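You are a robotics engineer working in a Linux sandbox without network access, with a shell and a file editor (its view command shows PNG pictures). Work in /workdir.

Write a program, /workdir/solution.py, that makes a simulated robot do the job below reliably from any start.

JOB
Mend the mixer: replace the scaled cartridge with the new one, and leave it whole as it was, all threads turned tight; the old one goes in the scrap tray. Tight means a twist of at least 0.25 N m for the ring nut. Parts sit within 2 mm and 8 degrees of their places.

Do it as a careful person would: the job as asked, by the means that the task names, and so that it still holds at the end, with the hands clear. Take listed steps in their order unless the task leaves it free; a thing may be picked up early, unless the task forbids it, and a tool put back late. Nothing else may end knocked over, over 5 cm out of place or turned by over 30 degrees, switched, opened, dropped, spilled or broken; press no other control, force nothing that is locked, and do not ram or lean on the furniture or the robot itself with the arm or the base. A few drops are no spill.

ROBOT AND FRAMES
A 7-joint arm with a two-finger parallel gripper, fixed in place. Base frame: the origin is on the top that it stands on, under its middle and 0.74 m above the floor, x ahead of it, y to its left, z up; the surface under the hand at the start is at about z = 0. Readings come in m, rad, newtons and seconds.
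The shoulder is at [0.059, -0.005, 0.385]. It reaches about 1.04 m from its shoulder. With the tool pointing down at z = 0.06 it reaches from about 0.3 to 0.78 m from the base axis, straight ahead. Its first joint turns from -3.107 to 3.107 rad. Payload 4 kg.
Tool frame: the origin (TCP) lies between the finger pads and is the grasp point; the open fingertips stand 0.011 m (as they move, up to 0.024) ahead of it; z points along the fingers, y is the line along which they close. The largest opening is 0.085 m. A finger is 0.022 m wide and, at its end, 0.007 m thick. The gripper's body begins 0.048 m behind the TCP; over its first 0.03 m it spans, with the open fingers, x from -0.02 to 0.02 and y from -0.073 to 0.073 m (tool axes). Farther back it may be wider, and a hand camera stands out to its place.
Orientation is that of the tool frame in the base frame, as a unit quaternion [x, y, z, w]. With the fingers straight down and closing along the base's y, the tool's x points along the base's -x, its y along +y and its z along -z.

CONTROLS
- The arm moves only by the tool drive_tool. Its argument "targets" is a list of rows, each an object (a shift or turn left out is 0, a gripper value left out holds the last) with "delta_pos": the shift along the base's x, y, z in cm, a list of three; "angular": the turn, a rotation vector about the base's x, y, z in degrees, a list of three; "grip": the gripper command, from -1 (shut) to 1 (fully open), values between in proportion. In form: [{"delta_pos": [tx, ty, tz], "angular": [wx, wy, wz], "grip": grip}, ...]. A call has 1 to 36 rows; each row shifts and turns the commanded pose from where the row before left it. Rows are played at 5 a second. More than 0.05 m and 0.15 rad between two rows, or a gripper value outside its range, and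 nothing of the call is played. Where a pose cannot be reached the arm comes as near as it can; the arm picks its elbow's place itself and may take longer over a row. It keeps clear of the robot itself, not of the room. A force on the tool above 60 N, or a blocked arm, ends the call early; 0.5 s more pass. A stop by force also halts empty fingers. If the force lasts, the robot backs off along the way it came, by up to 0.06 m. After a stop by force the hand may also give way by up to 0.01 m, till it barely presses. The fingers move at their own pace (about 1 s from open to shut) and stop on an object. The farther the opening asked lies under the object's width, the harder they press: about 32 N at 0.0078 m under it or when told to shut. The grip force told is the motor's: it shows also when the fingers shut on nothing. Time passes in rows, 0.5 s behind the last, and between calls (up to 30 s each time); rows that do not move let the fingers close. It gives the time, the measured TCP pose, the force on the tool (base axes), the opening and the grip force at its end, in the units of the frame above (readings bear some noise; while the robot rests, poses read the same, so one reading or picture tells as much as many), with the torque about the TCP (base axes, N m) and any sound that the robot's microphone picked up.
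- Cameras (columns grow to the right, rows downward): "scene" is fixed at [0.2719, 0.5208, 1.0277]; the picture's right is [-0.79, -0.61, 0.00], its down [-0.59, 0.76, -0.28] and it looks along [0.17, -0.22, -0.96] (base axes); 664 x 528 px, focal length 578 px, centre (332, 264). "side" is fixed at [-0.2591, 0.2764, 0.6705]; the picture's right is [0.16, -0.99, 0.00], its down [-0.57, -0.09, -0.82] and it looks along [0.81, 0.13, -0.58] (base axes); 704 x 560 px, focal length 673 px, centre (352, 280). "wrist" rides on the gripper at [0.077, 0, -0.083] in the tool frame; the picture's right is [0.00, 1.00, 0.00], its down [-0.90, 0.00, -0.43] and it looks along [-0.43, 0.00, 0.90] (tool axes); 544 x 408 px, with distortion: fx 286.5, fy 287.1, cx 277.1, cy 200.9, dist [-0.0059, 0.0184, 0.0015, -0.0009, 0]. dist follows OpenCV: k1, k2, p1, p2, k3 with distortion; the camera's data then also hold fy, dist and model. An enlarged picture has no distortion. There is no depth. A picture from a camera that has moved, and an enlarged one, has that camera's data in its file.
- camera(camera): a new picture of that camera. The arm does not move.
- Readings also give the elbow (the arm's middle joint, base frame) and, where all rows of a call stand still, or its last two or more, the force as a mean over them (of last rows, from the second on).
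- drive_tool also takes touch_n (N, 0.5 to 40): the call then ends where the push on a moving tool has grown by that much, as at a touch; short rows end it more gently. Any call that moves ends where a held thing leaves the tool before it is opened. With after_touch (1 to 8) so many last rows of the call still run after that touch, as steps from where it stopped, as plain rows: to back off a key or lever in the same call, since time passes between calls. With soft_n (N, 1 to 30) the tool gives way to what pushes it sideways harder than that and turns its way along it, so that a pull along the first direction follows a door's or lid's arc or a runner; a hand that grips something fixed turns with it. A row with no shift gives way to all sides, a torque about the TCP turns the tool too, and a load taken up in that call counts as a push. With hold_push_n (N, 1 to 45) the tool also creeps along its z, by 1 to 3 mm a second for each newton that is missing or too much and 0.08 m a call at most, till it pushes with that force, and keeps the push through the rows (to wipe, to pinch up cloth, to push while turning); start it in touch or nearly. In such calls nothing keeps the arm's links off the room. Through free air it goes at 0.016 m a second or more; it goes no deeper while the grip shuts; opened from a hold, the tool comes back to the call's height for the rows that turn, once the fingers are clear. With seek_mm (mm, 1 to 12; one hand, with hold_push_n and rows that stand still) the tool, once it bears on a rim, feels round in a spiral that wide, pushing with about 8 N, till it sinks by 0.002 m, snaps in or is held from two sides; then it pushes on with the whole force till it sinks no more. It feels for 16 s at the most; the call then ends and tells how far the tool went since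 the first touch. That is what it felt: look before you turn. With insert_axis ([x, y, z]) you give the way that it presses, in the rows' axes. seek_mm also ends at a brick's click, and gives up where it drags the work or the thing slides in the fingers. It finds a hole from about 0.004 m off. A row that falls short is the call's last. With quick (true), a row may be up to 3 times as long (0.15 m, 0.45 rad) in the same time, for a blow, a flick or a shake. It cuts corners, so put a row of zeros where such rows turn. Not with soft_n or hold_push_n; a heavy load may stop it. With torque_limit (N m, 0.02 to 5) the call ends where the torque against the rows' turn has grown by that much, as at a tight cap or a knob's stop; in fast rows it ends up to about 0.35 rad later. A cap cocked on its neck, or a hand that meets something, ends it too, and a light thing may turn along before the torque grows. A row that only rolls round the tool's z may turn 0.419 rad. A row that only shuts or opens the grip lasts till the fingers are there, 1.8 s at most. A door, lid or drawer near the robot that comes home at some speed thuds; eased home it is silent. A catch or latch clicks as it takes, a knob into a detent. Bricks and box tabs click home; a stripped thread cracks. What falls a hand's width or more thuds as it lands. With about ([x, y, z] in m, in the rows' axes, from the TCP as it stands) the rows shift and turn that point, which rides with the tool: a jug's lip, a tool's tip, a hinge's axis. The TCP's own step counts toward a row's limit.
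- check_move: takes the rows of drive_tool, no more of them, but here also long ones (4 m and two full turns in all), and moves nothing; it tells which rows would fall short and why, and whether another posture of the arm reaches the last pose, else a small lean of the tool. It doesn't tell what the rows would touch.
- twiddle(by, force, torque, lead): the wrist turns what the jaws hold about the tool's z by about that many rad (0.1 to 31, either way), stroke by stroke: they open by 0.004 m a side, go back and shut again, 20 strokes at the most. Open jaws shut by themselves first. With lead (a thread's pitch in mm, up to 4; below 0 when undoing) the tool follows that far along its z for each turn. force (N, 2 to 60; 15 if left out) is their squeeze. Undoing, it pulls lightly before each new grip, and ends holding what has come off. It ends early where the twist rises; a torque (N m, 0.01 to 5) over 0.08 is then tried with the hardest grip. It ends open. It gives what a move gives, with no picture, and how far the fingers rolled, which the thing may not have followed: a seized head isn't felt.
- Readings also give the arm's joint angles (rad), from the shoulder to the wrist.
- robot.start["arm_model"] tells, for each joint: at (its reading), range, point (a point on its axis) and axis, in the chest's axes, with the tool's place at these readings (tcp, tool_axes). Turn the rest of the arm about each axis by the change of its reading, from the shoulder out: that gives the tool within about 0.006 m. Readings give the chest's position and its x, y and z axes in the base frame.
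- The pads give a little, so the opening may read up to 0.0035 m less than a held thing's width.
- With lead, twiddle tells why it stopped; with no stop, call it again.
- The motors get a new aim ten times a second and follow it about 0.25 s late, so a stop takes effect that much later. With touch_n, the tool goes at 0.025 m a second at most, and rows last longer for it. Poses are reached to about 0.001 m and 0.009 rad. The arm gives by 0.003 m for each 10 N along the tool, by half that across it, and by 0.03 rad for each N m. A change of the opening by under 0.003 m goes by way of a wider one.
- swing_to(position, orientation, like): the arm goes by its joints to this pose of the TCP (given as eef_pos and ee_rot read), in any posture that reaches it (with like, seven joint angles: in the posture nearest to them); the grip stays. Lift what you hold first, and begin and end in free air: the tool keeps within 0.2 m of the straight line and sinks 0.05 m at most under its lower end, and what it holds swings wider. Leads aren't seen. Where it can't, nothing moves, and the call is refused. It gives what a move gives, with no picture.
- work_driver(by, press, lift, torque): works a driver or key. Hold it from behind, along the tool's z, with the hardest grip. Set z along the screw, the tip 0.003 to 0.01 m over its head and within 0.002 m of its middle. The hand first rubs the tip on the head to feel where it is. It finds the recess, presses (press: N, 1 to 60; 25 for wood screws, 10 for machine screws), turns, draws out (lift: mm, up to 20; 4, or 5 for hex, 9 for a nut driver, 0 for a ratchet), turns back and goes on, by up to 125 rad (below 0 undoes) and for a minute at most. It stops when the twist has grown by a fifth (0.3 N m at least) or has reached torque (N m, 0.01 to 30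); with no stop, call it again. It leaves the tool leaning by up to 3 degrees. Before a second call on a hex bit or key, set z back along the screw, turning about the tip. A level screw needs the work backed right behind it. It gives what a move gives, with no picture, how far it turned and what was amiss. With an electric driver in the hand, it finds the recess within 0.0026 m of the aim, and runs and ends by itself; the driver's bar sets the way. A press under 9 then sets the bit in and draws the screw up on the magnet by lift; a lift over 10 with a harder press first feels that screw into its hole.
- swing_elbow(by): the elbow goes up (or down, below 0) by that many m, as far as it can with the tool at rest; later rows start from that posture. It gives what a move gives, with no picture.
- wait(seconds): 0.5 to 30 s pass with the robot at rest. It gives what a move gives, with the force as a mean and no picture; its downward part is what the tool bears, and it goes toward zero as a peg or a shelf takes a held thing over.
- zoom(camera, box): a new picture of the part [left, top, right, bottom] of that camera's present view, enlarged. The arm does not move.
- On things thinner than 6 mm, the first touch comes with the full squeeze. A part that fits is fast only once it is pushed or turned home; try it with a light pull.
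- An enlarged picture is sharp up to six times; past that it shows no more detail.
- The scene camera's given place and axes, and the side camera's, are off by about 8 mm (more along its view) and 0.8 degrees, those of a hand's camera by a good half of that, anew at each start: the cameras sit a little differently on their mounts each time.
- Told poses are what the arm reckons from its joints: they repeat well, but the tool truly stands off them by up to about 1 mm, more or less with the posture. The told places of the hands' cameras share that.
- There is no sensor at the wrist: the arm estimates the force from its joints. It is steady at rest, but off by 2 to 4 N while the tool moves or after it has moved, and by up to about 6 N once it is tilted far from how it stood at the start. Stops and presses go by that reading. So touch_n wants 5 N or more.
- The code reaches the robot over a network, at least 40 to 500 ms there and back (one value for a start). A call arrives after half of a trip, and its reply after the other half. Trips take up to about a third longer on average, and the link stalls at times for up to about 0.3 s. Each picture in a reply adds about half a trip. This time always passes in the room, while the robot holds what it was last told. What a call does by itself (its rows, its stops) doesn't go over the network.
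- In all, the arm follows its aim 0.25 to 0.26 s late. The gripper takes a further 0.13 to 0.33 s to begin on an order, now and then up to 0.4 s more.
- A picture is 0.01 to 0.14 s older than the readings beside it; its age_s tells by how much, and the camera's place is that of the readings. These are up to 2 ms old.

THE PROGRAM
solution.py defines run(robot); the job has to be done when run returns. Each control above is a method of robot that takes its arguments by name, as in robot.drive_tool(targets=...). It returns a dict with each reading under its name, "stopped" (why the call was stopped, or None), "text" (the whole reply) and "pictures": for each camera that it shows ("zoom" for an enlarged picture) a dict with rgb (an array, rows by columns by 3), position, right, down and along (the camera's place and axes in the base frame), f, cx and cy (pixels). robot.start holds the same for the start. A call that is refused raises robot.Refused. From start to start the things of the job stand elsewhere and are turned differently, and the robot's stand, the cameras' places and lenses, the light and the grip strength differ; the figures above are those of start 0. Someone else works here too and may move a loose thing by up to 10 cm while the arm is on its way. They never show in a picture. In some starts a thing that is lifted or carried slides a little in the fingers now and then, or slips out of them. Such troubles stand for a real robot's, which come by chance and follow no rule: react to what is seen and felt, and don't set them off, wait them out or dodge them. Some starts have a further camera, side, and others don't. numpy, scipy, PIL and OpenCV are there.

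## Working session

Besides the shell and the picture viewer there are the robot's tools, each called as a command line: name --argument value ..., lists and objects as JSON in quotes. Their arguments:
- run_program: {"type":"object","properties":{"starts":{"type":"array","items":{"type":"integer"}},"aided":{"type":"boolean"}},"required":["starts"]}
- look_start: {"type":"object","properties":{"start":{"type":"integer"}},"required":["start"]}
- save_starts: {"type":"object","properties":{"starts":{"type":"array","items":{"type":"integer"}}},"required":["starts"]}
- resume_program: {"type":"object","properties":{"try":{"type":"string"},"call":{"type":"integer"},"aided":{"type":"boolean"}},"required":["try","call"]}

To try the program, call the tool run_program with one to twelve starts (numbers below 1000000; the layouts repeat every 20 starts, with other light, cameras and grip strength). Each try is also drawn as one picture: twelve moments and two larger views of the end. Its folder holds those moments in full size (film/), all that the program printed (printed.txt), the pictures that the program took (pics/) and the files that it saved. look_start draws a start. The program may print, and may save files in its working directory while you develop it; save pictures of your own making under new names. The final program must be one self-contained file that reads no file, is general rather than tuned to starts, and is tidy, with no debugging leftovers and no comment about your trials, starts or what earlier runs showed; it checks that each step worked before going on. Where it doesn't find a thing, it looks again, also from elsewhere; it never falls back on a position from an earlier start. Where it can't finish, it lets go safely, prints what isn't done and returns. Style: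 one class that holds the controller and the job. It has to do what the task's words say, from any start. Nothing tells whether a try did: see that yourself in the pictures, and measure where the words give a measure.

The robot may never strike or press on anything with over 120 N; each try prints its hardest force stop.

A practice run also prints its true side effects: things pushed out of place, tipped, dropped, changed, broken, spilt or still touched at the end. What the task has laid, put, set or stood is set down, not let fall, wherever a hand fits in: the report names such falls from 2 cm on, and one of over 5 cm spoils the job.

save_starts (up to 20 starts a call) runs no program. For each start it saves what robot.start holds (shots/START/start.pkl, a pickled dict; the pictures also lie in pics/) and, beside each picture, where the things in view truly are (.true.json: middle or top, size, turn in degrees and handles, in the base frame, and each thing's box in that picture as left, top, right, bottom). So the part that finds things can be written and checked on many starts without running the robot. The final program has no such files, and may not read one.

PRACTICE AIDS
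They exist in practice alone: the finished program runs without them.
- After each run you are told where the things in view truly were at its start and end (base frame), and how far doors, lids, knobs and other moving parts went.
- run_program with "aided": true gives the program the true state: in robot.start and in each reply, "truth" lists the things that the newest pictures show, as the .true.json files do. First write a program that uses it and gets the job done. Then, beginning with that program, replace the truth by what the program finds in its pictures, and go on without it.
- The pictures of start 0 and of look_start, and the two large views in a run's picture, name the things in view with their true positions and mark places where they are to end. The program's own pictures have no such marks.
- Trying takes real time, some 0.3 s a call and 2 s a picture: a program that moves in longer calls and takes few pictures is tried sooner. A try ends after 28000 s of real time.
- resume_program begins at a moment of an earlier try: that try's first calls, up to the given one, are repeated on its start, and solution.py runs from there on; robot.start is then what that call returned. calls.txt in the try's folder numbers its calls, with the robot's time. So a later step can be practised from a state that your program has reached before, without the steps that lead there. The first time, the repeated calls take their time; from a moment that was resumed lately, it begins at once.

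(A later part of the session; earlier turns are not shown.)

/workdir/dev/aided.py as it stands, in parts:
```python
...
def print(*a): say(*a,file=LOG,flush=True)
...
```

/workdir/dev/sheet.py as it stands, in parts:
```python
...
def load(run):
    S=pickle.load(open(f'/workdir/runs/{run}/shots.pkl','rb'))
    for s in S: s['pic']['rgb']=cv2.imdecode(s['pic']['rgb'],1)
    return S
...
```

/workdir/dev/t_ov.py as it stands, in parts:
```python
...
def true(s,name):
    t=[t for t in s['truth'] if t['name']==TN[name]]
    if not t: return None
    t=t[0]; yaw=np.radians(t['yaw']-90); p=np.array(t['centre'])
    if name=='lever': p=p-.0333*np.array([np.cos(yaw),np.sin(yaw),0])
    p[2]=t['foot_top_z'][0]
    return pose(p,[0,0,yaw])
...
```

```bash
cd /workdir; cat dev/ov.py dev/seg.sh dev/stats.py; nproc; ls runs | tail -30
```

```text
"""ov.py OUT COLS W run:view[:k] ...  draw the best fit (or k-th) on that view"""
import sys,pickle,numpy as np,cv2
sys.path.insert(0,'/workdir/dev')
from main import *
from types import SimpleNamespace
_c={}
def rec(d):
    d=d if d.startswith('runs') else 'runs/'+d.replace('_','_start')
    if d not in _c: _c[d]=pickle.load(open('/workdir/'+d+'/rec.pkl','rb'))
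    return _c[d]
def picture(R,n):
    p=dict(list(R['calls'][n-1][2]['pictures'].values())[0]); p['rgb']=cv2.imdecode(p['rgb'],1); return p
def mender(R):
    return Mender(SimpleNamespace(start=R['start']))
def view(R,n,m,hand=None):
    p=picture(R,n); told=m.camera_pose(p)
    if hand is None:
        w=[c[2]['gripper_width'] for c in R['calls'][:n] if 'gripper_width' in c[2]] or [.085]
        hand=[(fingers(w[-1]),told@inv(m.mount))] if R['calls'][n-1][1]['camera']=='wrist' else []
    return SimpleNamespace(rgb=cv2.GaussianBlur(p['rgb'].astype(np.float32),(0,0),.7),raw=p['rgb'],told=told,hand=hand,f=p['f'],centre=np.array([p['cx'],p['cy']]),n=n)
def trim_of(R):
    m=mender(R); f=[f for f in R['fits'] if f['who'].startswith('calibrate')][-1]
    return inv(view(R,f['views'][0],m).told)@f['eyes'][0]
def draw(m,v,eye,solids,frame,covers=(),k=2,col=(0,255,0),im=None):
    if im is None: im=cv2.resize(v.raw,None,fx=k,fy=k,interpolation=cv2.INTER_CUBIC)
    _,px,_=m.outline(v,eye,solids,frame,covers,.0015)
    for p in px: cv2.circle(im,tuple(((p+.5)*k-.5).round().astype(int)),1,col,-1)
    return im
def save(ims,labels,out,cols,w):
    T=[]
    for im,l in zip(ims,labels):
        im=cv2.resize(im,(w,w*3//4),interpolation=cv2.INTER_AREA); cv2.putText(im,l,(4,16),0,.5,(255,255,0),1); T.append(im)
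    while len(T)%cols: T.append(T[0]*0)
    cv2.imwrite(out,np.vstack([np.hstack(T[i:i+cols]) for i in range(0,len(T),cols)])[...,::-1])
if __name__=='__main__':
    ims=[];L=[]
    for a in sys.argv[4:]:
        d,n,*k=a.split(':'); n=int(n); R=rec(d); m=mender(R); v=view(R,n,m)
        F=[f for f in R['fits'] if n in f['views']]
        if F and k!=['-']:
            f=F[int(k[0])] if k else max(F,key=lambda f:f['score'])
            ims.append(draw(m,v,f['eyes'][f['views'].index(n)],f['solids'],f['pose'],f['covers'])); L.append(f"{a} {f['name']} {f['score']:.2f}")
        else: ims.append(v.raw); L.append(a)
    save(ims,L,sys.argv[1],int(sys.argv[2]),int(sys.argv[3]))
#!/bin/bash
# seg.sh 017_14 from to [width]
grep -vE "LOOK|sight_mixer" /workdir/runs/${1/_/_start}/log.txt | sed -E 's/ cpu=.*//; s/<logged//; s/; the commanded.*//; s/the force on the tool changed by as much as was asked/TOUCH/; s/  +/ /g' | ( [ -n "$Q" ] && cat || sed -E 's/ q=\[[^]]*\]//' ) | awk -v a=$2 -v b=$3 '/FIT/{n=$2; s=$0; sub(/.*score=/,"",s); s=s+0; if (n==pn) {if (s>bs) {bs=s; bl=$0}} else {if (bl) print bl; bl=""; pn=n; bs=s; bl=$0}; if (n<a||n>b) bl=""; next} {if (bl) print bl; bl=""; pn=-1; if ($1+0>0) n=$1; if (n>=a && n<=b) print}' | cut -c1-${4:-190}
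import sys,re,glob,collections,numpy as np
S=collections.defaultdict(list)
for d in sys.argv[1:]:
    best={}
    for l in open(d+'/log.txt'):
        m=re.match(r"\s+FIT (\d+) (\w+)<(\w+)\S* (\[.*?\]) score=([\d.]+)",l)
        if m:
            k=(m[1],m[2],m[3],m[4])
            if k not in best or float(m[5])>best[k][0]: best[k]=(float(m[5]),l)
    for k,(s,l) in best.items(): S[k[1],k[2] if k[1]=='inspect' else '',k[3]].append((s,d.split('start')[-1].strip('/'),k[0]))
for k in sorted(S):
    v=sorted(S[k]); print(k,len(v),'med %.2f'%np.median([x[0] for x in v]),' '.join('%.2f(%s:%s)'%x for x in v[:6]))
2
013_start5
013_start6
013_start7
013_start9
014_start4
015_start1
016_start0
016_start10
016_start11
016_start12
016_start2
016_start3
016_start4
016_start5
016_start6
016_start7
016_start8
016_start9
017_start13
017_start14
017_start15
017_start16
017_start17
017_start18
017_start19
017_start20
017_start25
017_start28
017_start29
017_start32
```

View /workdir/start0/pics/000_scene.png

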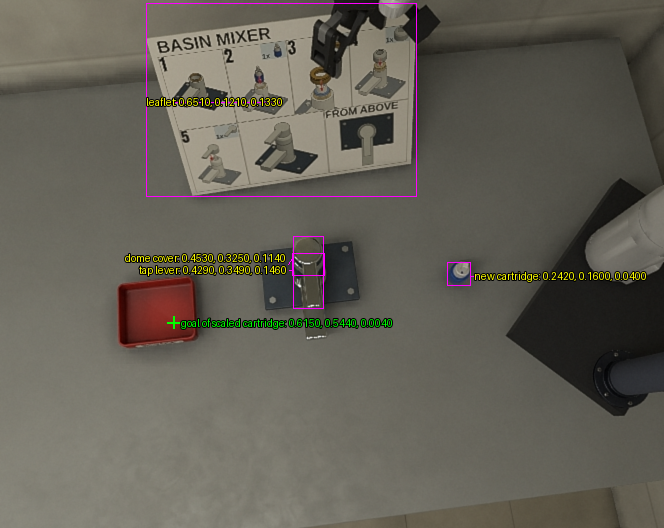

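```bash
cd /workdir; for s in 14 15 17 20 25 29; do echo "=== $s"; cat runs/017_start$s/printed.txt | head -14; grep -nE "SETBACK|STEP" runs/017_start$s/log.txt | head -40 | cut -c1-110; done; ls runs/017_start14 runs/017_start14/film
```

```text
=== 14
Trying again: the ring nut slipped out.
Trying again: the ring nut is no longer where it was.
Trying again: the arm did not get there (stopped in row 7: the force on the tool passed its limit at 80 N (the readings are from after the stop); the commanded pose is now the measured one).
Trying again: the ring nut is no longer where it was.
Trying again: the ring nut is no longer where it was.
Stopped, as the ring nut is no longer where it was. Not done: taking off the ring nut, scrapping the scaled cartridge, fitting the new cartridge, fitting the ring nut, fitting the dome cover, fitting the lever.
1:STEP survey
31:STEP find_loose
44:STEP take_off lever
66:STEP take_off dome
89:STEP take_off nut
139:SETBACK the ring nut slipped out
142:STEP take_off nut
157:SETBACK the ring nut is no longer where it was
160:STEP take_off nut
170:SETBACK the arm did not get there (stopped in row 7: the force on the tool passed its limit at 80 N (the r
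173:STEP take_off nut
185:SETBACK the ring nut is no longer where it was
188:STEP take_off nut
200:SETBACK the ring nut is no longer where it was
203:STEP take_off nut
215:SETBACK the ring nut is no longer where it was
216:STEP let_go
=== 15
Trying again: the new cartridge slipped out.
Trying again: the new cartridge is not to be seen.
Trying again: the new cartridge is not to be seen.
Trying again: the new cartridge is not to be seen.
Trying again: the new cartridge is not to be seen.
Stopped, as the new cartridge is not to be seen. Not done: fitting the new cartridge, fitting the ring nut, fitting the dome cover, fitting the lever.
1:STEP survey
31:STEP find_loose
44:STEP take_off lever
66:STEP take_off dome
90:STEP take_off nut
149:STEP scrap
194:STEP put_on new
216:SETBACK the new cartridge slipped out
219:STEP put_on new
301:SETBACK the new cartridge is not to be seen
304:STEP put_on new
373:SETBACK the new cartridge is not to be seen
376:STEP put_on new
446:SETBACK the new cartridge is not to be seen
449:STEP put_on new
518:SETBACK the new cartridge is not to be seen
521:STEP put_on new
590:SETBACK the new cartridge is not to be seen
591:STEP let_go
=== 17
Trying again: the arm did not get there (stopped in row 4: the force on the tool passed its limit at 92 N (the readings are from after the stop); the commanded pose is now the measured one).
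The mixer is mended.
1:STEP survey
31:STEP find_loose
44:STEP take_off lever
66:STEP take_off dome
89:STEP take_off nut
146:STEP scrap
190:STEP put_on new
227:STEP put_on nut
292:STEP put_on dome
324:STEP put_on lever
350:SETBACK the arm did not get there (stopped in row 4: the force on the tool passed its limit at 92 N (the r
353:STEP put_on lever
403:STEP let_go
=== 20
Trying again: the lever slipped out.
Trying again: the lever is no longer where it was.
Trying again: the lever slipped out.
Trying again: the lever is no longer where it was.
Trying again: the lever is not to be seen.
Trying again: the lever is out of reach.
Stopped, as the arm did not get there (stopped in row 21: the force on the tool passed its limit at 60 N (the readings are from after the stop); the commanded pose is now the measured one). Not done: fitting the lever.
1:STEP survey
36:STEP find_loose
49:STEP take_off lever
61:SETBACK the lever slipped out
64:STEP take_off lever
119:STEP take_off dome
143:STEP take_off nut
202:STEP scrap
246:STEP put_on new
283:STEP put_on nut
352:STEP put_on dome
386:STEP put_on lever
414:SETBACK the lever is no longer where it was
417:STEP put_on lever
452:SETBACK the lever slipped out
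455:STEP put_on lever
577:SETBACK the lever is no longer where it was
580:STEP put_on lever
1122:SETBACK the lever is not to be seen
1125:STEP put_on lever
1195:SETBACK the lever is out of reach
1198:STEP put_on lever
1225:SETBACK the arm did not get there (stopped in row 21: the force on the tool passed its limit at 60 N (the
1226:STEP let_go
=== 25
Trying again: the dome cover slipped out.
Trying again: the ring nut slipped out.
Trying again: the ring nut is no longer where it was.
Trying again: the ring nut is no longer where it was.
Trying again: the ring nut is no longer where it was.
Trying again: the ring nut is no longer where it was.
Stopped, as the ring nut is no longer where it was. Not done: fitting the ring nut, fitting the dome cover, fitting the lever.
1:STEP survey
31:STEP find_loose
44:STEP take_off lever
66:STEP take_off dome
82:SETBACK the dome cover slipped out
85:STEP take_off dome
111:STEP take_off nut
167:STEP scrap
219:STEP put_on new
257:STEP put_on nut
274:SETBACK the ring nut slipped out
277:STEP put_on nut
306:SETBACK the ring nut is no longer where it was
309:STEP put_on nut
321:SETBACK the ring nut is no longer where it was
324:STEP put_on nut
336:SETBACK the ring nut is no longer where it was
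339:STEP put_on nut
351:SETBACK the ring nut is no longer where it was
354:STEP put_on nut
366:SETBACK the ring nut is no longer where it was
367:STEP let_go
=== 29
Trying again: the lever is no longer where it was.
Trying again: the lever is no longer where it was.
Trying again: the lever is no longer where it was.
Trying again: the arm did not get there (stopped in row 4: the force on the tool passed its limit at 88 N (the readings are from after the stop); the commanded pose is now the measured one).
Trying again: the lever is no longer where it was.
Stopped, as the lever is no longer where it was. Not done: fitting the lever.
1:STEP survey
31:STEP find_loose
44:STEP take_off lever
66:STEP take_off dome
89:STEP take_off nut
149:STEP scrap
184:STEP put_on new
221:STEP put_on nut
290:STEP put_on dome
327:STEP put_on lever
358:SETBACK the lever is no longer where it was
361:STEP put_on lever
391:SETBACK the lever is no longer where it was
394:STEP put_on lever
424:SETBACK the lever is no longer where it was
427:STEP put_on lever
455:SETBACK the arm did not get there (stopped in row 4: the force on the tool passed its limit at 88 N (the r
458:STEP put_on lever
488:SETBACK the lever is no longer where it was
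491:STEP put_on lever
506:SETBACK the lever is no longer where it was
507:STEP let_go
runs/017_start14:
calls.txt
film
film.png
log.txt
pics
printed.txt
rec.pkl
solution.py

runs/017_start14/film:
00_0s.png
01_19s.png
02_37s.png
03_48s.png
04_66s.png
05_83s.png
06_104s.png
07_127s.png
08_152s.png
09_170s.png
10_201s.png
11_226s.png
```

```bash
cd /workdir; dev/seg.sh 017_14 92 125 210; echo; dev/seg.sh 017_15 146 170 210
```

```text
92 unscrew<pick<take_off t=153.2 p=[0.3817 0.3256 0.1286] psi=135.7 lean=0.0 F=[-1.6, 4.7, -8.1] Tz=-0.14 w=0.0467 
93 unscrew<pick<take_off t=154.0 p=[0.3817 0.3256 0.1286] psi=135.7 lean=0.0 F=[-3.1, 2.9, -0.3] Tz=-0.13 w=0.0467 
94 set_fingers<reach_for_nut<unscrew t=155.2 p=[0.3829 0.3247 0.1285] psi=135.2 lean=0.0 F=[0.1, -0.4, 1.1] Tz=0.01 w=0.06 
95 reach_for_nut<unscrew<pick t=158.8 p=[0.3824 0.3249 0.1287] psi=-44.9 lean=-0.1 F=[-0.3, 0.8, -0.7] Tz=-0.02 w=0.06 
96 set_fingers<take_hold<reach_for_nut t=160.8 p=[0.3823 0.3247 0.1285] psi=-44.7 lean=-0.1 F=[-0.5, -0.1, -0.1] Tz=0.02 w=0.0467 
97 unscrew<pick<take_off t=164.6 p=[0.382 0.3252 0.1286] psi=135.8 lean=0.0 F=[-2.0, 2.3, 0.6] Tz=0.08 w=0.0467 
98 unscrew<pick<take_off t=165.6 p=[0.3821 0.3248 0.1314] psi=135.6 lean=0.0 F=[-1.7, 1.6, -0.8] Tz=0.05 w=0.0467 
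99 pick<take_off t=168.6 p=[0.3827 0.3253 0.1885] psi=135.5 lean=0.0 F=[-0.3, -0.2, 0.0] Tz=-0.18 w=0.0467 
100 hop<lower<take_off t=169.6 p=[0.3827 0.3249 0.2035] psi=135.4 lean=0.0 F=[-0.8, 1.0, 0.3] Tz=0.0 w=0.0467 
101 hop<lower<take_off t=172.7 p=[0.2305 0.5121 0.2031] psi=48.6 lean=-0.4 F=[-1.5, -0.1, 0.7] Tz=0.13 w=0.0 stopped in row 12: the held thing left the tool
SETBACK the ring nut slipped out
102 set_fingers<let_go<<module> t=174.5 p=[0.2318 0.5122 0.2028] psi=48.5 lean=-0.4 F=[0.4, 0.5, 0.9] Tz=-0.03 w=0.0704 
103 let_go<<module><_run_code t=175.3 p=[0.2318 0.5122 0.2028] psi=48.5 lean=-0.4 F=[0.3, 0.4, 0.7] Tz=-0.02 w=0.0704 
STEP take_off nut
104 hop<look_out<search t=176.3 p=[0.2319 0.5122 0.238 ] psi=48.5 lean=-0.3 F=[-1.1, 0.3, 0.7] Tz=0.0 w=0.0704 
105 hop<look_out<search t=177.3 p=[0.2519 0.5353 0.237 ] psi=48.7 lean=-8.7 F=[-0.6, 1.3, -0.3] Tz=0.09 w=0.0704 
106 hop<look_out<search t=178.1 p=[0.2526 0.5357 0.2087] psi=48.6 lean=-8.6 F=[-1.2, 0.2, 1.0] Tz=0.0 w=0.0704 
107 settle<hop<look_out t=178.9 p=[0.2512 0.5359 0.2072] psi=48.6 lean=-8.4 F=[-1.8, -0.1, -0.5] Tz=-0.06 w=0.0704 
 FIT 109 recognise<spot<search ['nut'] score=0.129 at=[ 0.3613 0.4544 -0. ] d=[ 0.5 -1.2 0. ] [0. 0. 0.] err=[-0.7 5.4 -0.3] yaw=-75 tilt=0.0/180
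 FIT 110 recognise<spot<search ['nut'] score=0.204 at=[ 0.4122 0.1931 -0. ] d=[ 1.4 -7.6 0. ] [0. 0. 0.] err=[ 50.2 -255.9 -0.3] yaw=-75 tilt=0.0/180
111 hop<pick<take_off t=181.1 p=[0.2519 0.5351 0.3126] psi=48.6 lean=-8.4 F=[-0.7, -0.2, 1.3] Tz=0.01 w=0.0704 
112 hop<pick<take_off t=184.1 p=[0.4122 0.1929 0.3123] psi=120.3 lean=0.2 F=[-0.6, 0.3, -0.6] Tz=-0.04 w=0.0716 
113 hop<pick<take_off t=186.1 p=[0.4119 0.1926 0.0581] psi=120.2 lean=-0.1 F=[-0.3, 1.4, 2.1] Tz=0.1 w=0.0716 
 FIT 114 confirm<pick<take_off ['nut'] score=0.049 at=[ 0.4099 0.1968 -0. ] d=[-2.3 3.7 0. ] [ 0. 0. -0.] err=[ 47.9 -252.2 -0.3] yaw=-75 tilt=0.0/180
SETBACK the ring nut is no longer where it was
115 set_fingers<let_go<<module> t=187.1 p=[0.4122 0.1926 0.0586] psi=120.1 lean=0.0 F=[-1.3, 0.3, 2.0] Tz=0.17 w=0.0716 
116 let_go<<module><_run_code t=189.3 p=[0.4123 0.193 0.1997] psi=120.1 lean=-0.0 F=[-0.1, 0.7, 0.4] Tz=-0.05 w=0.0716 
STEP take_off nut
117 hop<look_out<search t=190.5 p=[0.4125 0.193 0.3118] psi=120.1 lean=0.0 F=[-0.4, 0.5, 0.1] Tz=-0.03 w=0.0716 
118 hop<look_out<search t=191.5 p=[0.3968 0.2197 0.3125] psi=120.0 lean=-8.6 F=[-1.0, 0.6, 0.2] Tz=0.09 w=0.0716 
119 hop<look_out<search t=192.7 p=[0.3975 0.2201 0.2065] psi=120.0 lean=-8.5 F=[-0.9, 0.1, -0.4] Tz=0.26 w=0.0716 
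 FIT 121 recognise<spot<search ['nut'] score=0.201 at=[ 0.382 0.3185 -0. ] d=[-7.4 -5.1 0. ] [ 0. 0. -0.] err=[ 20. -130.5 -0.3] yaw=-75 tilt=0.0/180
122 hop<pick<take_off t=194.4 p=[0.3969 0.22 0.3127] psi=120.1 lean=-8.4 F=[-0.7, 1.0, 0.3] Tz=-0.22 w=0.0716 
123 hop<pick<take_off t=195.8 p=[0.3817 0.3186 0.3119] psi=150.2 lean=0.1 F=[-1.5, 0.2, 1.6] Tz=-0.01 w=0.0716 
124 hop<pick<take_off t=198.2 p=[0.3861 0.3219 0.1059] psi=149.8 lean=0.2 F=[-2.2, -1.7, 4.5] Tz=0.06 w=0.0716 stopped in row 7: the force on the tool passed its limit at 80 N (the readings are from after the s
SETBACK the arm did not get there (stopped in row 7: the force on the tool passed its limit at 80 N (the readings are from after the stop)
125 set_fingers<let_go<<module> t=198.9 p=[0.3852 0.3223 0.1063] psi=149.9 lean=0.2 F=[-1.1, -0.7, -0.3] Tz=0.13 w=0.0716 ['stops so far: 1, the hardest at 80 N']

146 hop<pick<put_on t=219.3 p=[0.3354 0.0773 0.2104] psi=-24.5 lean=-4.1 F=[0.0, 1.3, -0.3] Tz=0.01 w=0.034 
147 hop<pick<put_on t=220.7 p=[0.3344 0.0767 0.117 ] psi=-24.5 lean=-4.2 F=[-0.8, 0.6, 0.0] Tz=0.07 w=0.034 
 FIT 148 confirm<pick<put_on ['new'] score=0.340 at=[ 0.3351 0.0774 -0. ] d=[-0. -0.3 0. ] [0. 0. 0.8] err=[ 0.1 -0.6 -0.4] yaw=-1 tilt=0.0/0
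149 pick<put_on t=223.0 p=[0.3349 0.0776 0.082 ] psi=-24.0 lean=-4.2 F=[0.1, -0.2, 0.7] Tz=0.22 w=0.034 
 FIT 150 confirm<pick<put_on ['new'] score=0.317 at=[ 0.3351 0.0774 -0. ] d=[0. 0. 0.] [ 0. 0. -0.] err=[ 0.1 -0.6 -0.4] yaw=-1 tilt=0.0/0
151 set_fingers<take_hold<pick t=224.5 p=[0.335 0.0776 0.0821] psi=-23.4 lean=-4.2 F=[0.0, -0.2, 0.7] Tz=0.2 w=0.0088 
152 pick<put_on t=226.5 p=[0.3344 0.0776 0.1124] psi=-23.4 lean=-4.2 F=[0.3, -0.5, -0.1] Tz=0.02 w=0.0088 
153 hop<seat<put_on t=227.7 p=[0.3351 0.0774 0.2167] psi=-23.4 lean=-4.2 F=[-0.4, 0.8, -0.9] Tz=-0.06 w=0.0088 
154 hop<seat<put_on t=231.3 p=[ 0.5398 -0.1225 0.2176] psi=-1.9 lean=-4.4 F=[-0.1, -2.0, 0.8] Tz=0.01 w=0.0 stopped in row 15: the held thing left the tool
SETBACK the new cartridge slipped out
155 set_fingers<let_go<<module> t=233.3 p=[ 0.5398 -0.12 0.2173] psi=-1.7 lean=-4.4 F=[-0.2, -0.6, 0.7] Tz=0.08 w=0.0704 
156 let_go<<module><_run_code t=234.1 p=[ 0.5398 -0.1201 0.2173] psi=-1.7 lean=-4.4 F=[-0.2, -0.4, 0.7] Tz=0.09 w=0.0704 
STEP put_on new
157 hop<inspect<locate t=235.0 p=[ 0.5398 -0.1195 0.2635] psi=-1.7 lean=-4.2 F=[-0.8, 1.1, -1.0] Tz=0.03 w=0.0704 
158 hop<inspect<locate t=235.8 p=[ 0.5492 -0.1379 0.2624] psi=0.3 lean=-0.2 F=[0.2, -0.5, 0.3] Tz=0.01 w=0.0704 
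159 hop<inspect<locate t=236.8 p=[ 0.5495 -0.1383 0.1998] psi=0.3 lean=0.1 F=[-0.3, -0.1, 0.7] Tz=0.0 w=0.0704 
160 settle<hop<inspect t=237.5 p=[ 0.5497 -0.1393 0.1997] psi=-0.2 lean=-0.3 F=[-0.2, 0.5, 0.2] Tz=0.01 w=0.0704 
161 settle<hop<inspect t=238.3 p=[ 0.5497 -0.1404 0.1998] psi=-0.2 lean=0.3 F=[0.2, 0.7, 0.0] Tz=0.01 w=0.0704 
162 inspect<locate<pick t=239.1 p=[ 0.5495 -0.1404 0.1997] psi=-0.2 lean=0.3 F=[0.4, 0.8, 0.0] Tz=-0.01 w=0.0704 
 FIT 164 inspect<locate<pick ['new'] score=0.136 at=[ 0.5511 -0.142 0.0724] d=[-1.4 -1.7 -2.6] [0.3 0.8 0.6] err=[ 88.3 -161.4 95.1] yaw=-76 tilt=0.9/90
165 hop<look_out<search t=240.5 p=[ 0.5488 -0.1398 0.2555] psi=-0.1 lean=0.5 F=[0.2, 0.8, -0.9] Tz=-0.08 w=0.0704 
166 hop<look_out<search t=241.3 p=[ 0.5388 -0.1228 0.2551] psi=-0.3 lean=0.5 F=[0.4, 0.2, 0.2] Tz=0.03 w=0.0704 
167 hop<look_out<search t=242.2 p=[ 0.5389 -0.1228 0.2096] psi=-0.2 lean=0.2 F=[0.0, 0.3, -1.1] Tz=0.07 w=0.0704 
 FIT 169 recognise<spot<search ['new'] score=0.073 at=[ 0.4964 -0.0007 -0. ] d=[-1.3 4.7 0. ] [0. 0. 0.] err=[ 33.4 -20.7 22.6] yaw=-151 tilt=0.0/90
```

```bash
cd /workdir; dev/seg.sh 017_20 290 325 210 | head -60; OMP_NUM_THREADS=1 python3 dev/ov.py pics/o.png 3 520 017_14:108:- 017_14:109:- 017_15:168:- 017_15:169:- 017_25:200:- 017_25:201:- 2>&1 | tail -3; grep -n "LOOK" runs/017_start25/log.txt | awk '$1+0>270' | head -8; grep LOOK runs/017_start20/log.txt | awk '$1>298 && $1<320'
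```

```text
290 hop<pick<put_on t=492.6 p=[0.303 0.5167 0.21 ] psi=46.2 lean=0.4 F=[-1.3, 0.0, 0.3] Tz=-0.08 w=0.0724 
291 hop<pick<put_on t=494.2 p=[0.3028 0.5172 0.0591] psi=46.2 lean=0.1 F=[-0.8, 0.1, 0.2] Tz=0.03 w=0.0724 
 FIT 292 confirm<pick<put_on ['lever'] score=0.191 at=[0.302 0.5179 0. ] d=[ 0.1 -1. 0. ] [ 0. 0. -1.4] err=[-0.6 0.4 -0.5] yaw=-1 tilt=0.0/0
293 pick<put_on t=497.0 p=[0.3017 0.5178 0.0234] psi=44.7 lean=0.0 F=[-1.7, -1.1, -0.2] Tz=0.07 w=0.0724 
 FIT 294 confirm<pick<put_on ['lever'] score=0.242 at=[0.3019 0.5176 0. ] d=[0.3 0.2 0. ] [ 0. 0. -0.3] err=[-0.8 0.2 -0.5] yaw=-1 tilt=0.0/0
295 set_fingers<take_hold<pick t=499.5 p=[0.3023 0.5178 0.0241] psi=44.7 lean=0.0 F=[-1.5, -1.3, -0.1] Tz=0.12 w=0.0467 
296 pick<put_on t=501.5 p=[0.3024 0.5179 0.0539] psi=44.7 lean=0.0 F=[-0.3, 1.3, -0.8] Tz=0.06 w=0.0467 
297 hop<seat<put_on t=503.3 p=[0.3024 0.5172 0.2253] psi=44.7 lean=0.0 F=[-0.6, 0.9, 0.3] Tz=0.06 w=0.0432 ['heard: thud']
298 hop<seat<put_on t=504.4 p=[0.3063 0.5136 0.2237] psi=42.9 lean=0.0 F=[-0.6, -0.1, -0.1] Tz=-0.07 w=0.0 stopped in row 2: the held thing left the tool
SETBACK the lever slipped out
299 set_fingers<let_go<<module> t=506.4 p=[0.3048 0.5141 0.2235] psi=43.1 lean=0.0 F=[-0.6, -0.1, 0.6] Tz=0.04 w=0.0708 
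300 let_go<<module><_run_code t=507.3 p=[0.3048 0.5141 0.2235] psi=43.1 lean=0.0 F=[-0.6, 0.1, 0.6] Tz=0.09 w=0.0708 
STEP put_on lever
301 hop<look_out<search t=508.5 p=[0.3045 0.5138 0.2843] psi=43.1 lean=0.1 F=[-1.4, -0.3, -0.2] Tz=-0.05 w=0.0708 
302 hop<look_out<search t=509.7 p=[0.2574 0.4697 0.2833] psi=42.9 lean=8.8 F=[-0.7, -0.8, 1.3] Tz=0.06 w=0.0708 
303 hop<look_out<search t=510.9 p=[0.2572 0.4701 0.2072] psi=43.0 lean=8.5 F=[-0.5, -0.2, 0.7] Tz=0.13 w=0.0708 
304 settle<hop<look_out t=511.8 p=[0.2585 0.4692 0.2076] psi=43.1 lean=8.5 F=[-1.2, 0.6, 0.1] Tz=-0.06 w=0.0708 
 FIT 306 recognise<spot<search ['lever'] score=0.074 at=[0.376 0.5723 0. ] d=[-6.1 3.9 0. ] [ 0. 0. -4.2] err=[-10.2 -44.9 -3.5] yaw=1 tilt=0.0/90
 FIT 307 recognise<spot<search ['lever'] score=0.111 at=[0.2117 0.6494 0. ] d=[-0.7 -0.5 0. ] [ 0. 0. -0.1] err=[-219.8 81. -3.5] yaw=-175 tilt=0.0/90
 FIT 308 recognise<spot<search ['lever'] score=0.119 at=[0.3825 0.5646 0. ] d=[-5.1 -0.8 0. ] [0. 0. 0.7] err=[-38.6 3.2 -3.5] yaw=163 tilt=0.0/90
 FIT 309 recognise<spot<search ['lever'] score=0.105 at=[0.0772 0.53 0. ] d=[7.8 0.2 0. ] [0. 0. 0.5] err=[-307.5 -38.2 -3.5] yaw=96 tilt=0.0/90
 FIT 311 recognise<spot<search ['lever'] score=0.102 at=[0.4809 0.6353 0. ] d=[-1.5 -2.8 0. ] [ 0. 0. -3.7] err=[47.8 21.3 -3.5] yaw=-89 tilt=0.0/90
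 FIT 312 recognise<spot<search ['lever'] score=0.104 at=[0.2827 0.4389 0. ] d=[-3.6 0.9 0. ] [ 0. 0. -0.7] err=[-134.2 -185.1 -3.5] yaw=-56 tilt=0.0/90
 FIT 313 recognise<spot<search ['lever'] score=0.110 at=[0.283 0.439 0. ] d=[-0.8 -0.8 0. ] [0. 0. 0.5] err=[-158.1 -148.9 -3.5] yaw=-137 tilt=0.0/90
 FIT 314 recognise<spot<search ['lever'] score=0.110 at=[0.2828 0.4391 0. ] d=[-0.7 1. 0. ] [ 0. 0. -0.6] err=[-134.1 -185. -3.5] yaw=-56 tilt=0.0/90
315 hop<look_out<search t=520.2 p=[0.2589 0.4697 0.2831] psi=43.1 lean=8.7 F=[-0.4, 0.0, -0.4] Tz=0.06 w=0.0708 
316 hop<look_out<search t=521.7 p=[0.2733 0.4094 0.283 ] psi=73.1 lean=9.0 F=[-0.5, -0.6, 0.2] Tz=0.1 w=0.0708 
317 hop<look_out<search t=523.0 p=[0.2729 0.4089 0.2073] psi=72.7 lean=8.7 F=[-0.6, -0.9, 0.3] Tz=-0.01 w=0.0708 
 FIT 319 recognise<spot<search ['lever'] score=0.131 at=[0.4908 0.4455 0. ] d=[5.4 8. 0. ] [ 0. 0. -6.1] err=[ 59.8 -170.6 -3.5] yaw=-84 tilt=0.0/90
 FIT 320 recognise<spot<search ['lever'] score=0.096 at=[-0.0007 0.4574 0. ] d=[0. 0. 0.] [0. 0. 0.] err=[-385.2 -111.1 -3.5] yaw=95 tilt=0.0/90
 FIT 321 recognise<spot<search ['lever'] score=0.093 at=[0.0468 0.5058 0. ] d=[ 0.4 -1.1 0. ] [ 0. 0. -0.4] err=[-337.4 -62.8 -3.5] yaw=95 tilt=0.0/90
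 FIT 322 recognise<spot<search ['lever'] score=0.142 at=[0.1818 0.6382 0. ] d=[-0.1 -1.9 0. ] [0. 0. 5.8] err=[-250.4 23.3 -3.5] yaw=-87 tilt=0.0/90
 FIT 324 recognise<spot<search ['lever'] score=0.106 at=[0.4807 0.6358 0. ] d=[-1.7 -3.3 0. ] [ 0. 0. -3.3] err=[47.8 21.6 -3.5] yaw=-88 tilt=0.0/90
 FIT 325 recognise<spot<search ['lever'] score=0.087 at=[0.4806 0.6352 0. ] d=[-0.2 -2.7 0. ] [ 0. 0. -3.7] err=[47.6 21.2 -3.5] yaw=-89 tilt=0.0/90
    p=dict(list(R['calls'][n-1][2]['pictures'].values())[0]); p['rgb']=cv2.imdecode(p['rgb'],1); return p
           ~~~~~~~~~~~~~~~~~~~~~~~~~~~~~~~~~~~~~~~~~~~~~^^^
IndexError: list index out of range
282:201 LOOK spot<search<locate {'camera': 'wrist'} f 289
283:202 LOOK spot<search<locate ('wrist',) f 933
285:203 LOOK spot<search<locate ('wrist',) f 958
287:204 LOOK spot<search<locate {'camera': 'scene'} f 635
288:205 LOOK spot<search<locate ('scene',) f 4134
290:206 LOOK spot<search<locate ('scene',) f 4790
292:207 LOOK spot<search<locate ('scene',) f 4860
297:211 LOOK spot<search<locate {'camera': 'wrist'} f 289
305 LOOK spot<search<locate {'camera': 'wrist'} f 289
306 LOOK spot<search<locate ('wrist',) f 531
307 LOOK spot<search<locate ('wrist',) f 567
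308 LOOK spot<search<locate ('wrist',) f 517
309 LOOK spot<search<locate ('wrist',) f 618
310 LOOK spot<search<locate {'camera': 'scene'} f 428
311 LOOK spot<search<locate ('scene',) f 2566
312 LOOK spot<search<locate ('scene',) f 2679
313 LOOK spot<search<locate ('scene',) f 2626
314 LOOK spot<search<locate ('scene',) f 2730
318 LOOK spot<search<locate {'camera': 'wrist'} f 289
319 LOOK spot<search<locate ('wrist',) f 515
```

```bash
cd /workdir; OMP_NUM_THREADS=1 python3 dev/ov.py pics/o.png 3 520 017_14:108:- 017_14:109:- 017_15:168:- 017_15:169:- 017_25:201:- 017_25:202:- 017_20:305:- 017_20:306:- 017_20:310:- 2>&1 | tail -3
```

```text
(no output)
```

View /workdir/pics/o.png

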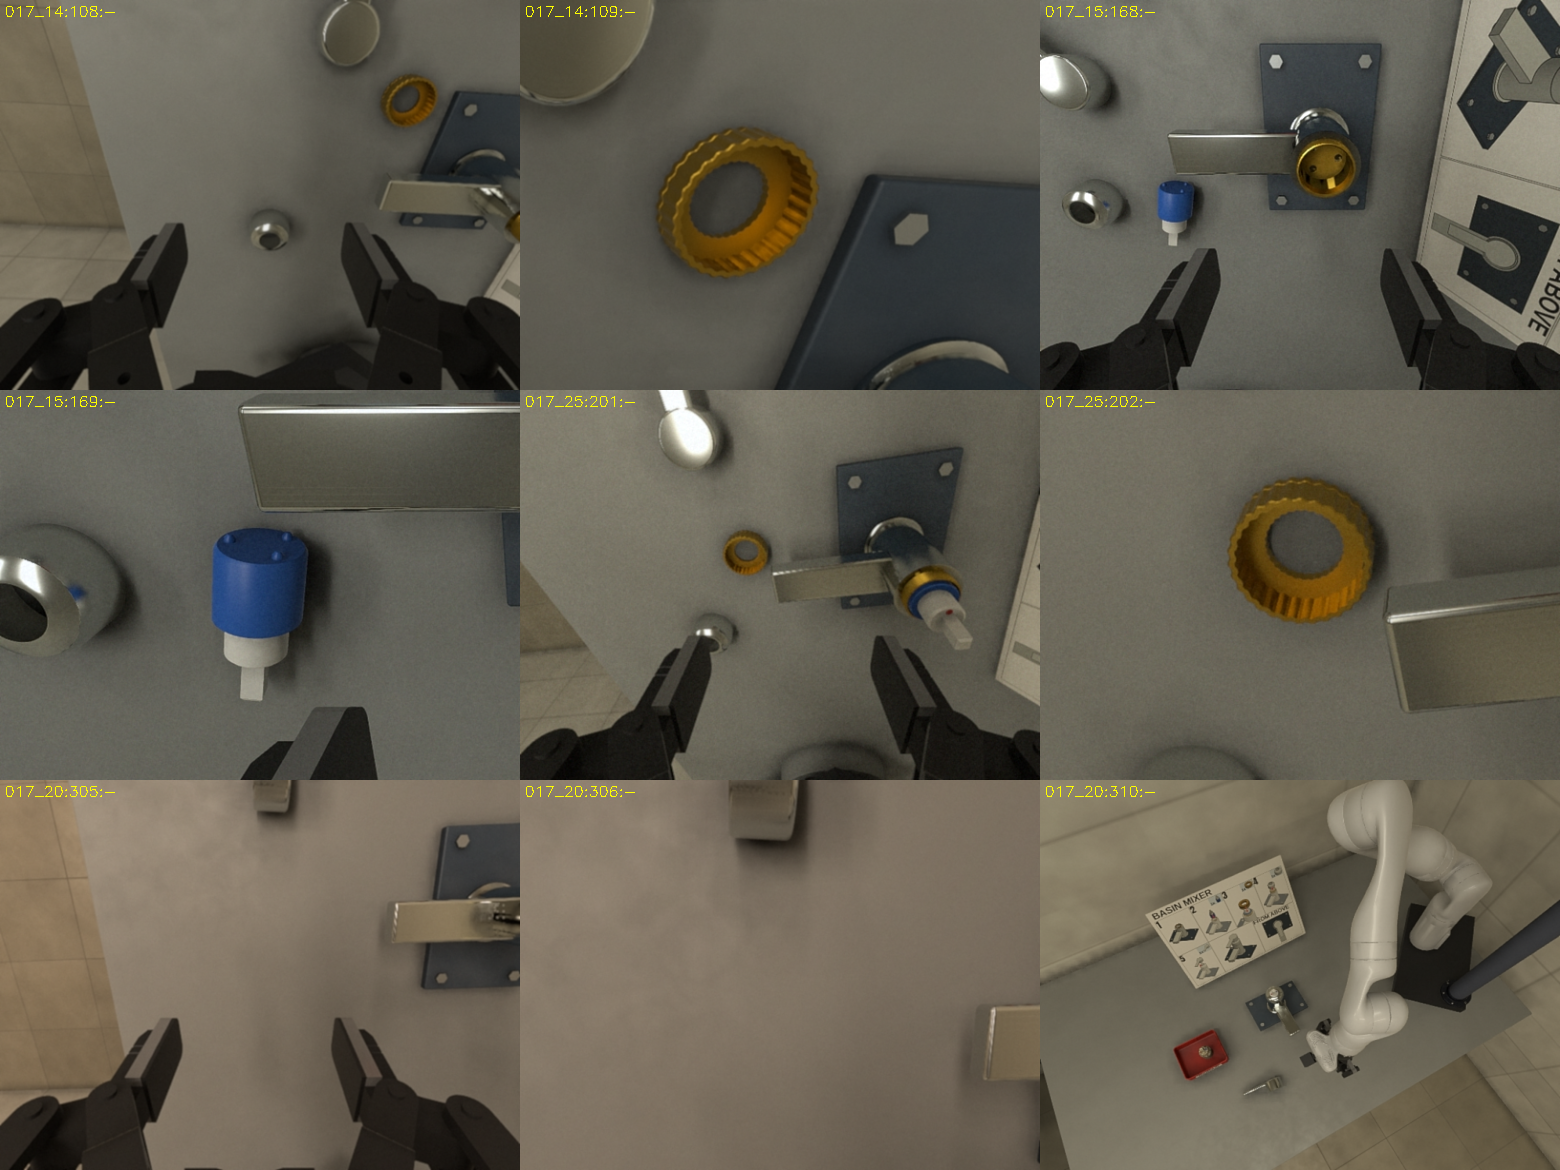

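```bash
cd /workdir; cat > /tmp/a.py <<'E'
import pickle,json,glob,numpy as np
np.set_printoptions(precision=3,suppress=True,linewidth=200)
s=pickle.load(open('shots/0/start.pkl','rb'))
am=s['arm_model']
print(type(am), am.keys() if hasattr(am,'keys') else len(am))
print(json.dumps(am,default=lambda x:np.round(x,3).tolist())[:1800])
for i in range(20):
    T={}
    for f in glob.glob(f'shots/{i}/pics/*.true.json'):
        d=json.load(open(f)); d=d if isinstance(d,list) else d.get('things',d)
        for t in d: T[t['name']]=t
    if 'leaflet' not in T or 'dome cover' not in T: print(i,list(T)); continue
    L=T['leaflet']; D=T['dome cover']; lv=T['tap lever']
    a=np.radians(lv['yaw']-90); u=np.array([np.cos(a),np.sin(a)]); v=np.array([-u[1],u[0]])
    d=np.array(L['centre'][:2])-D['centre'][:2]; b=np.array([.06,0])-D['centre'][:2]
    print(i,'leaf u,v',np.array([d@u,d@v]),'yaw rel',(L['yaw']-lv['yaw']+180)%360-180,L['size'],'base u,v',np.array([b@u,b@v]))
E
python3 /tmp/a.py
```

```text
<class 'dict'> dict_keys(['at', 'range', 'point', 'axis', 'slides', 'tcp', 'tool_axes'])
{"at": [-0.14626, 0.51836, -0.71977, 1.31092, 0.33598, 1.43274, 2.58885], "range": [[-3.05433, 3.05433], [-2.19911, 2.19911], [-3.05433, 3.05433], [0.03491, 2.53073], [-3.05433, 3.05433], [-2.04204, 2.04204], [-3.05433, 3.05433]], "point": [[0.06, 0.0, -0.1283], [0.0592, -0.0053, 0.0], [0.1614, -0.0268, 0.1828], [0.2616, -0.0367, 0.3676], [0.4345, 0.0769, 0.3412], [0.5237, 0.132, 0.3267], [0.5237, 0.1323, 0.1592]], "axis": [[0.0, 0.0, 1.0], [0.1458, 0.9893, 0.0], [-0.4901, 0.0722, -0.8687], [-0.4569, 0.8274, 0.3266], [-0.8434, -0.5196, 0.1368], [-0.5246, 0.8514, 0.0], [-0.0007, -0.0004, 1.0]], "slides": [false, false, false, false, false, false, false], "tcp": [0.5238, 0.1323, 0.0172], "tool_axes":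 [[-1.0, 0.0006, -0.0007], [0.0006, 1.0, 0.0004], [0.0007, 0.0004, -1.0]]}
0 leaf u,v [-0.284  0.004] yaw rel 3.0 [0.42, 0.193, 0.265] base u,v [0.048 0.508]
1 ['new cartridge', 'tap lever', 'dome cover', 'mixer scrap']
2 ['new cartridge', 'tap lever', 'dome cover', 'mixer scrap', 'scrap tray']
3 leaf u,v [-0.247 -0.063] yaw rel -18.0 [0.42, 0.193, 0.265] base u,v [0.04 0.44]
4 ['new cartridge', 'tap lever', 'dome cover', 'mixer scrap']
5 leaf u,v [-0.243  0.037] yaw rel 7.0 [0.42, 0.193, 0.265] base u,v [0.132 0.507]
6 ['new cartridge', 'tap lever', 'dome cover', 'mixer scrap']
7 leaf u,v [-0.197  0.011] yaw rel 1.0 [0.42, 0.193, 0.265] base u,v [-0.168  0.408]
8 leaf u,v [-0.252  0.016] yaw rel -9.0 [0.42, 0.193, 0.265] base u,v [-0.15 -0.55]
9 ['new cartridge', 'tap lever', 'dome cover', 'mixer scrap']
10 ['new cartridge', 'tap lever', 'dome cover', 'mixer scrap']
11 leaf u,v [-0.295  0.002] yaw rel -4.0 [0.42, 0.193, 0.265] base u,v [0.09 0.39]
12 ['new cartridge', 'tap lever', 'dome cover', 'mixer scrap']
13 leaf u,v [-0.203 -0.021] yaw rel 14.0 [0.42, 0.193, 0.265] base u,v [-0.01  0.49]
14 ['new cartridge', 'tap lever', 'dome cover', 'mixer scrap']
15 leaf u,v [-0.22  -0.033] yaw rel 1.0 [0.42, 0.193, 0.265] base u,v [0.14 0.49]
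16 leaf u,v [-0.22  -0.033] yaw rel 12.0 [0.42, 0.193, 0.265] base u,v [0.14 0.39]
17 leaf u,v [-0.211 -0.125] yaw rel -9.0 [0.42, 0.193, 0.265] base u,v [0.13 0.55]
18 leaf u,v [-0.252  0.126] yaw rel 17.0 [0.42, 0.193, 0.265] base u,v [0.09 0.49]
19 ['new cartridge', 'tap lever', 'dome cover', 'mixer scrap']
```

```bash
cd /workdir; tail -32 runs/017_start20/log.txt | grep -vE "LOOK|FIT" | cut -c1-230; grep -m3 "calibrate" runs/017_start20/log.txt | cut -c1-200
```

```text
524 let_go<<module><_run_code t=716.7 p=[0.611  0.1333 0.21  ] psi=-42.7 lean=0.1 F=[-0.7, 0.1, 0.4] Tz=-0.04 w=0.0728 q=[-0.07  0.88 -0.61  1.31  0.52  1.11 -1.34]  
STEP put_on lever
525 hop<look_out<search t=718.2 p=[0.6108 0.1332 0.3153] psi=-42.7 lean=0.2 F=[-0.9, 0.1, -0.3] Tz=0.03 w=0.0728 q=[-0.07  0.77 -0.65  1.15  0.45  1.36 -1.28]  
526 hop<look_out<search t=721.6 p=[0.1997 0.1258 0.3156] psi=47.4 lean=-25.9 F=[-0.2, 1.3, 0.8] Tz=0.14 w=0.0728 q=[-0.16  0.51 -1.3   2.05  0.34  1.41 -0.51]  
527 hop<look_out<search t=723.3 p=[0.1992 0.1265 0.1887] psi=47.2 lean=-26.0 F=[-0.4, 0.4, 0.3] Tz=-0.07 w=0.0728 q=[ 0.08  0.77 -1.02  2.22  0.61  1.07 -0.73]  
533 hop<pick<put_on t=728.6 p=[0.1995 0.1268 0.324 ] psi=47.3 lean=-25.8 F=[-1.0, 0.1, 0.8] Tz=0.17 w=0.0728 q=[-0.18  0.5  -1.32  2.03  0.32  1.44 -0.5 ]  
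534 hop<pick<put_on t=733.4 p=[ 0.0571 -0.2865  0.3238] psi=-95.8 lean=-4.3 F=[-0.5, -0.3, 0.4] Tz=0.02 w=0.0728 q=[-2.17  0.16 -0.68  2.02  0.12  1.08 -0.24] stopped in row 21: the force on the tool passed its limit at 60 N (the 
SETBACK the arm did not get there (stopped in row 21: the force on the tool passed its limit at 60 N (the readings are from after the stop); the commanded pose is now the measured one)
STEP let_go
535 set_fingers<let_go<logged t=734.4 p=[ 0.0581 -0.2864  0.3236] psi=-95.9 lean=-4.4 F=[-0.1, -0.1, 0.2] Tz=-0.01 w=0.0728 q=[-2.17  0.16 -0.68  2.02  0.12  1.08 -0.23]  ['stops so far: 1, the hardest at 60 N']
536 let_go<logged<<module> t=735.3 p=[ 0.0582 -0.2864  0.3236] psi=-95.9 lean=-4.4 F=[0.1, 0.1, 0.9] Tz=-0.01 w=0.0728 q=[-2.17  0.16 -0.68  2.02  0.12  1.08 -0.23]  ['stops so far: 1, the hardest at 60 N']
6 calibrate<survey<logged t=11.6 p=[0.4591 0.3327 0.3602] psi=85.9 lean=-0.2 F=[-0.4, 0.0, 0.1] Tz=0.05 w=0.0853 q=[ 0.54  0.56 -0.28  1.27  0.15  1.34  0.69]  
7 LOOK calibrate<survey<logged  f 289
8 LOOK calibrate<survey<logged  f 588
```

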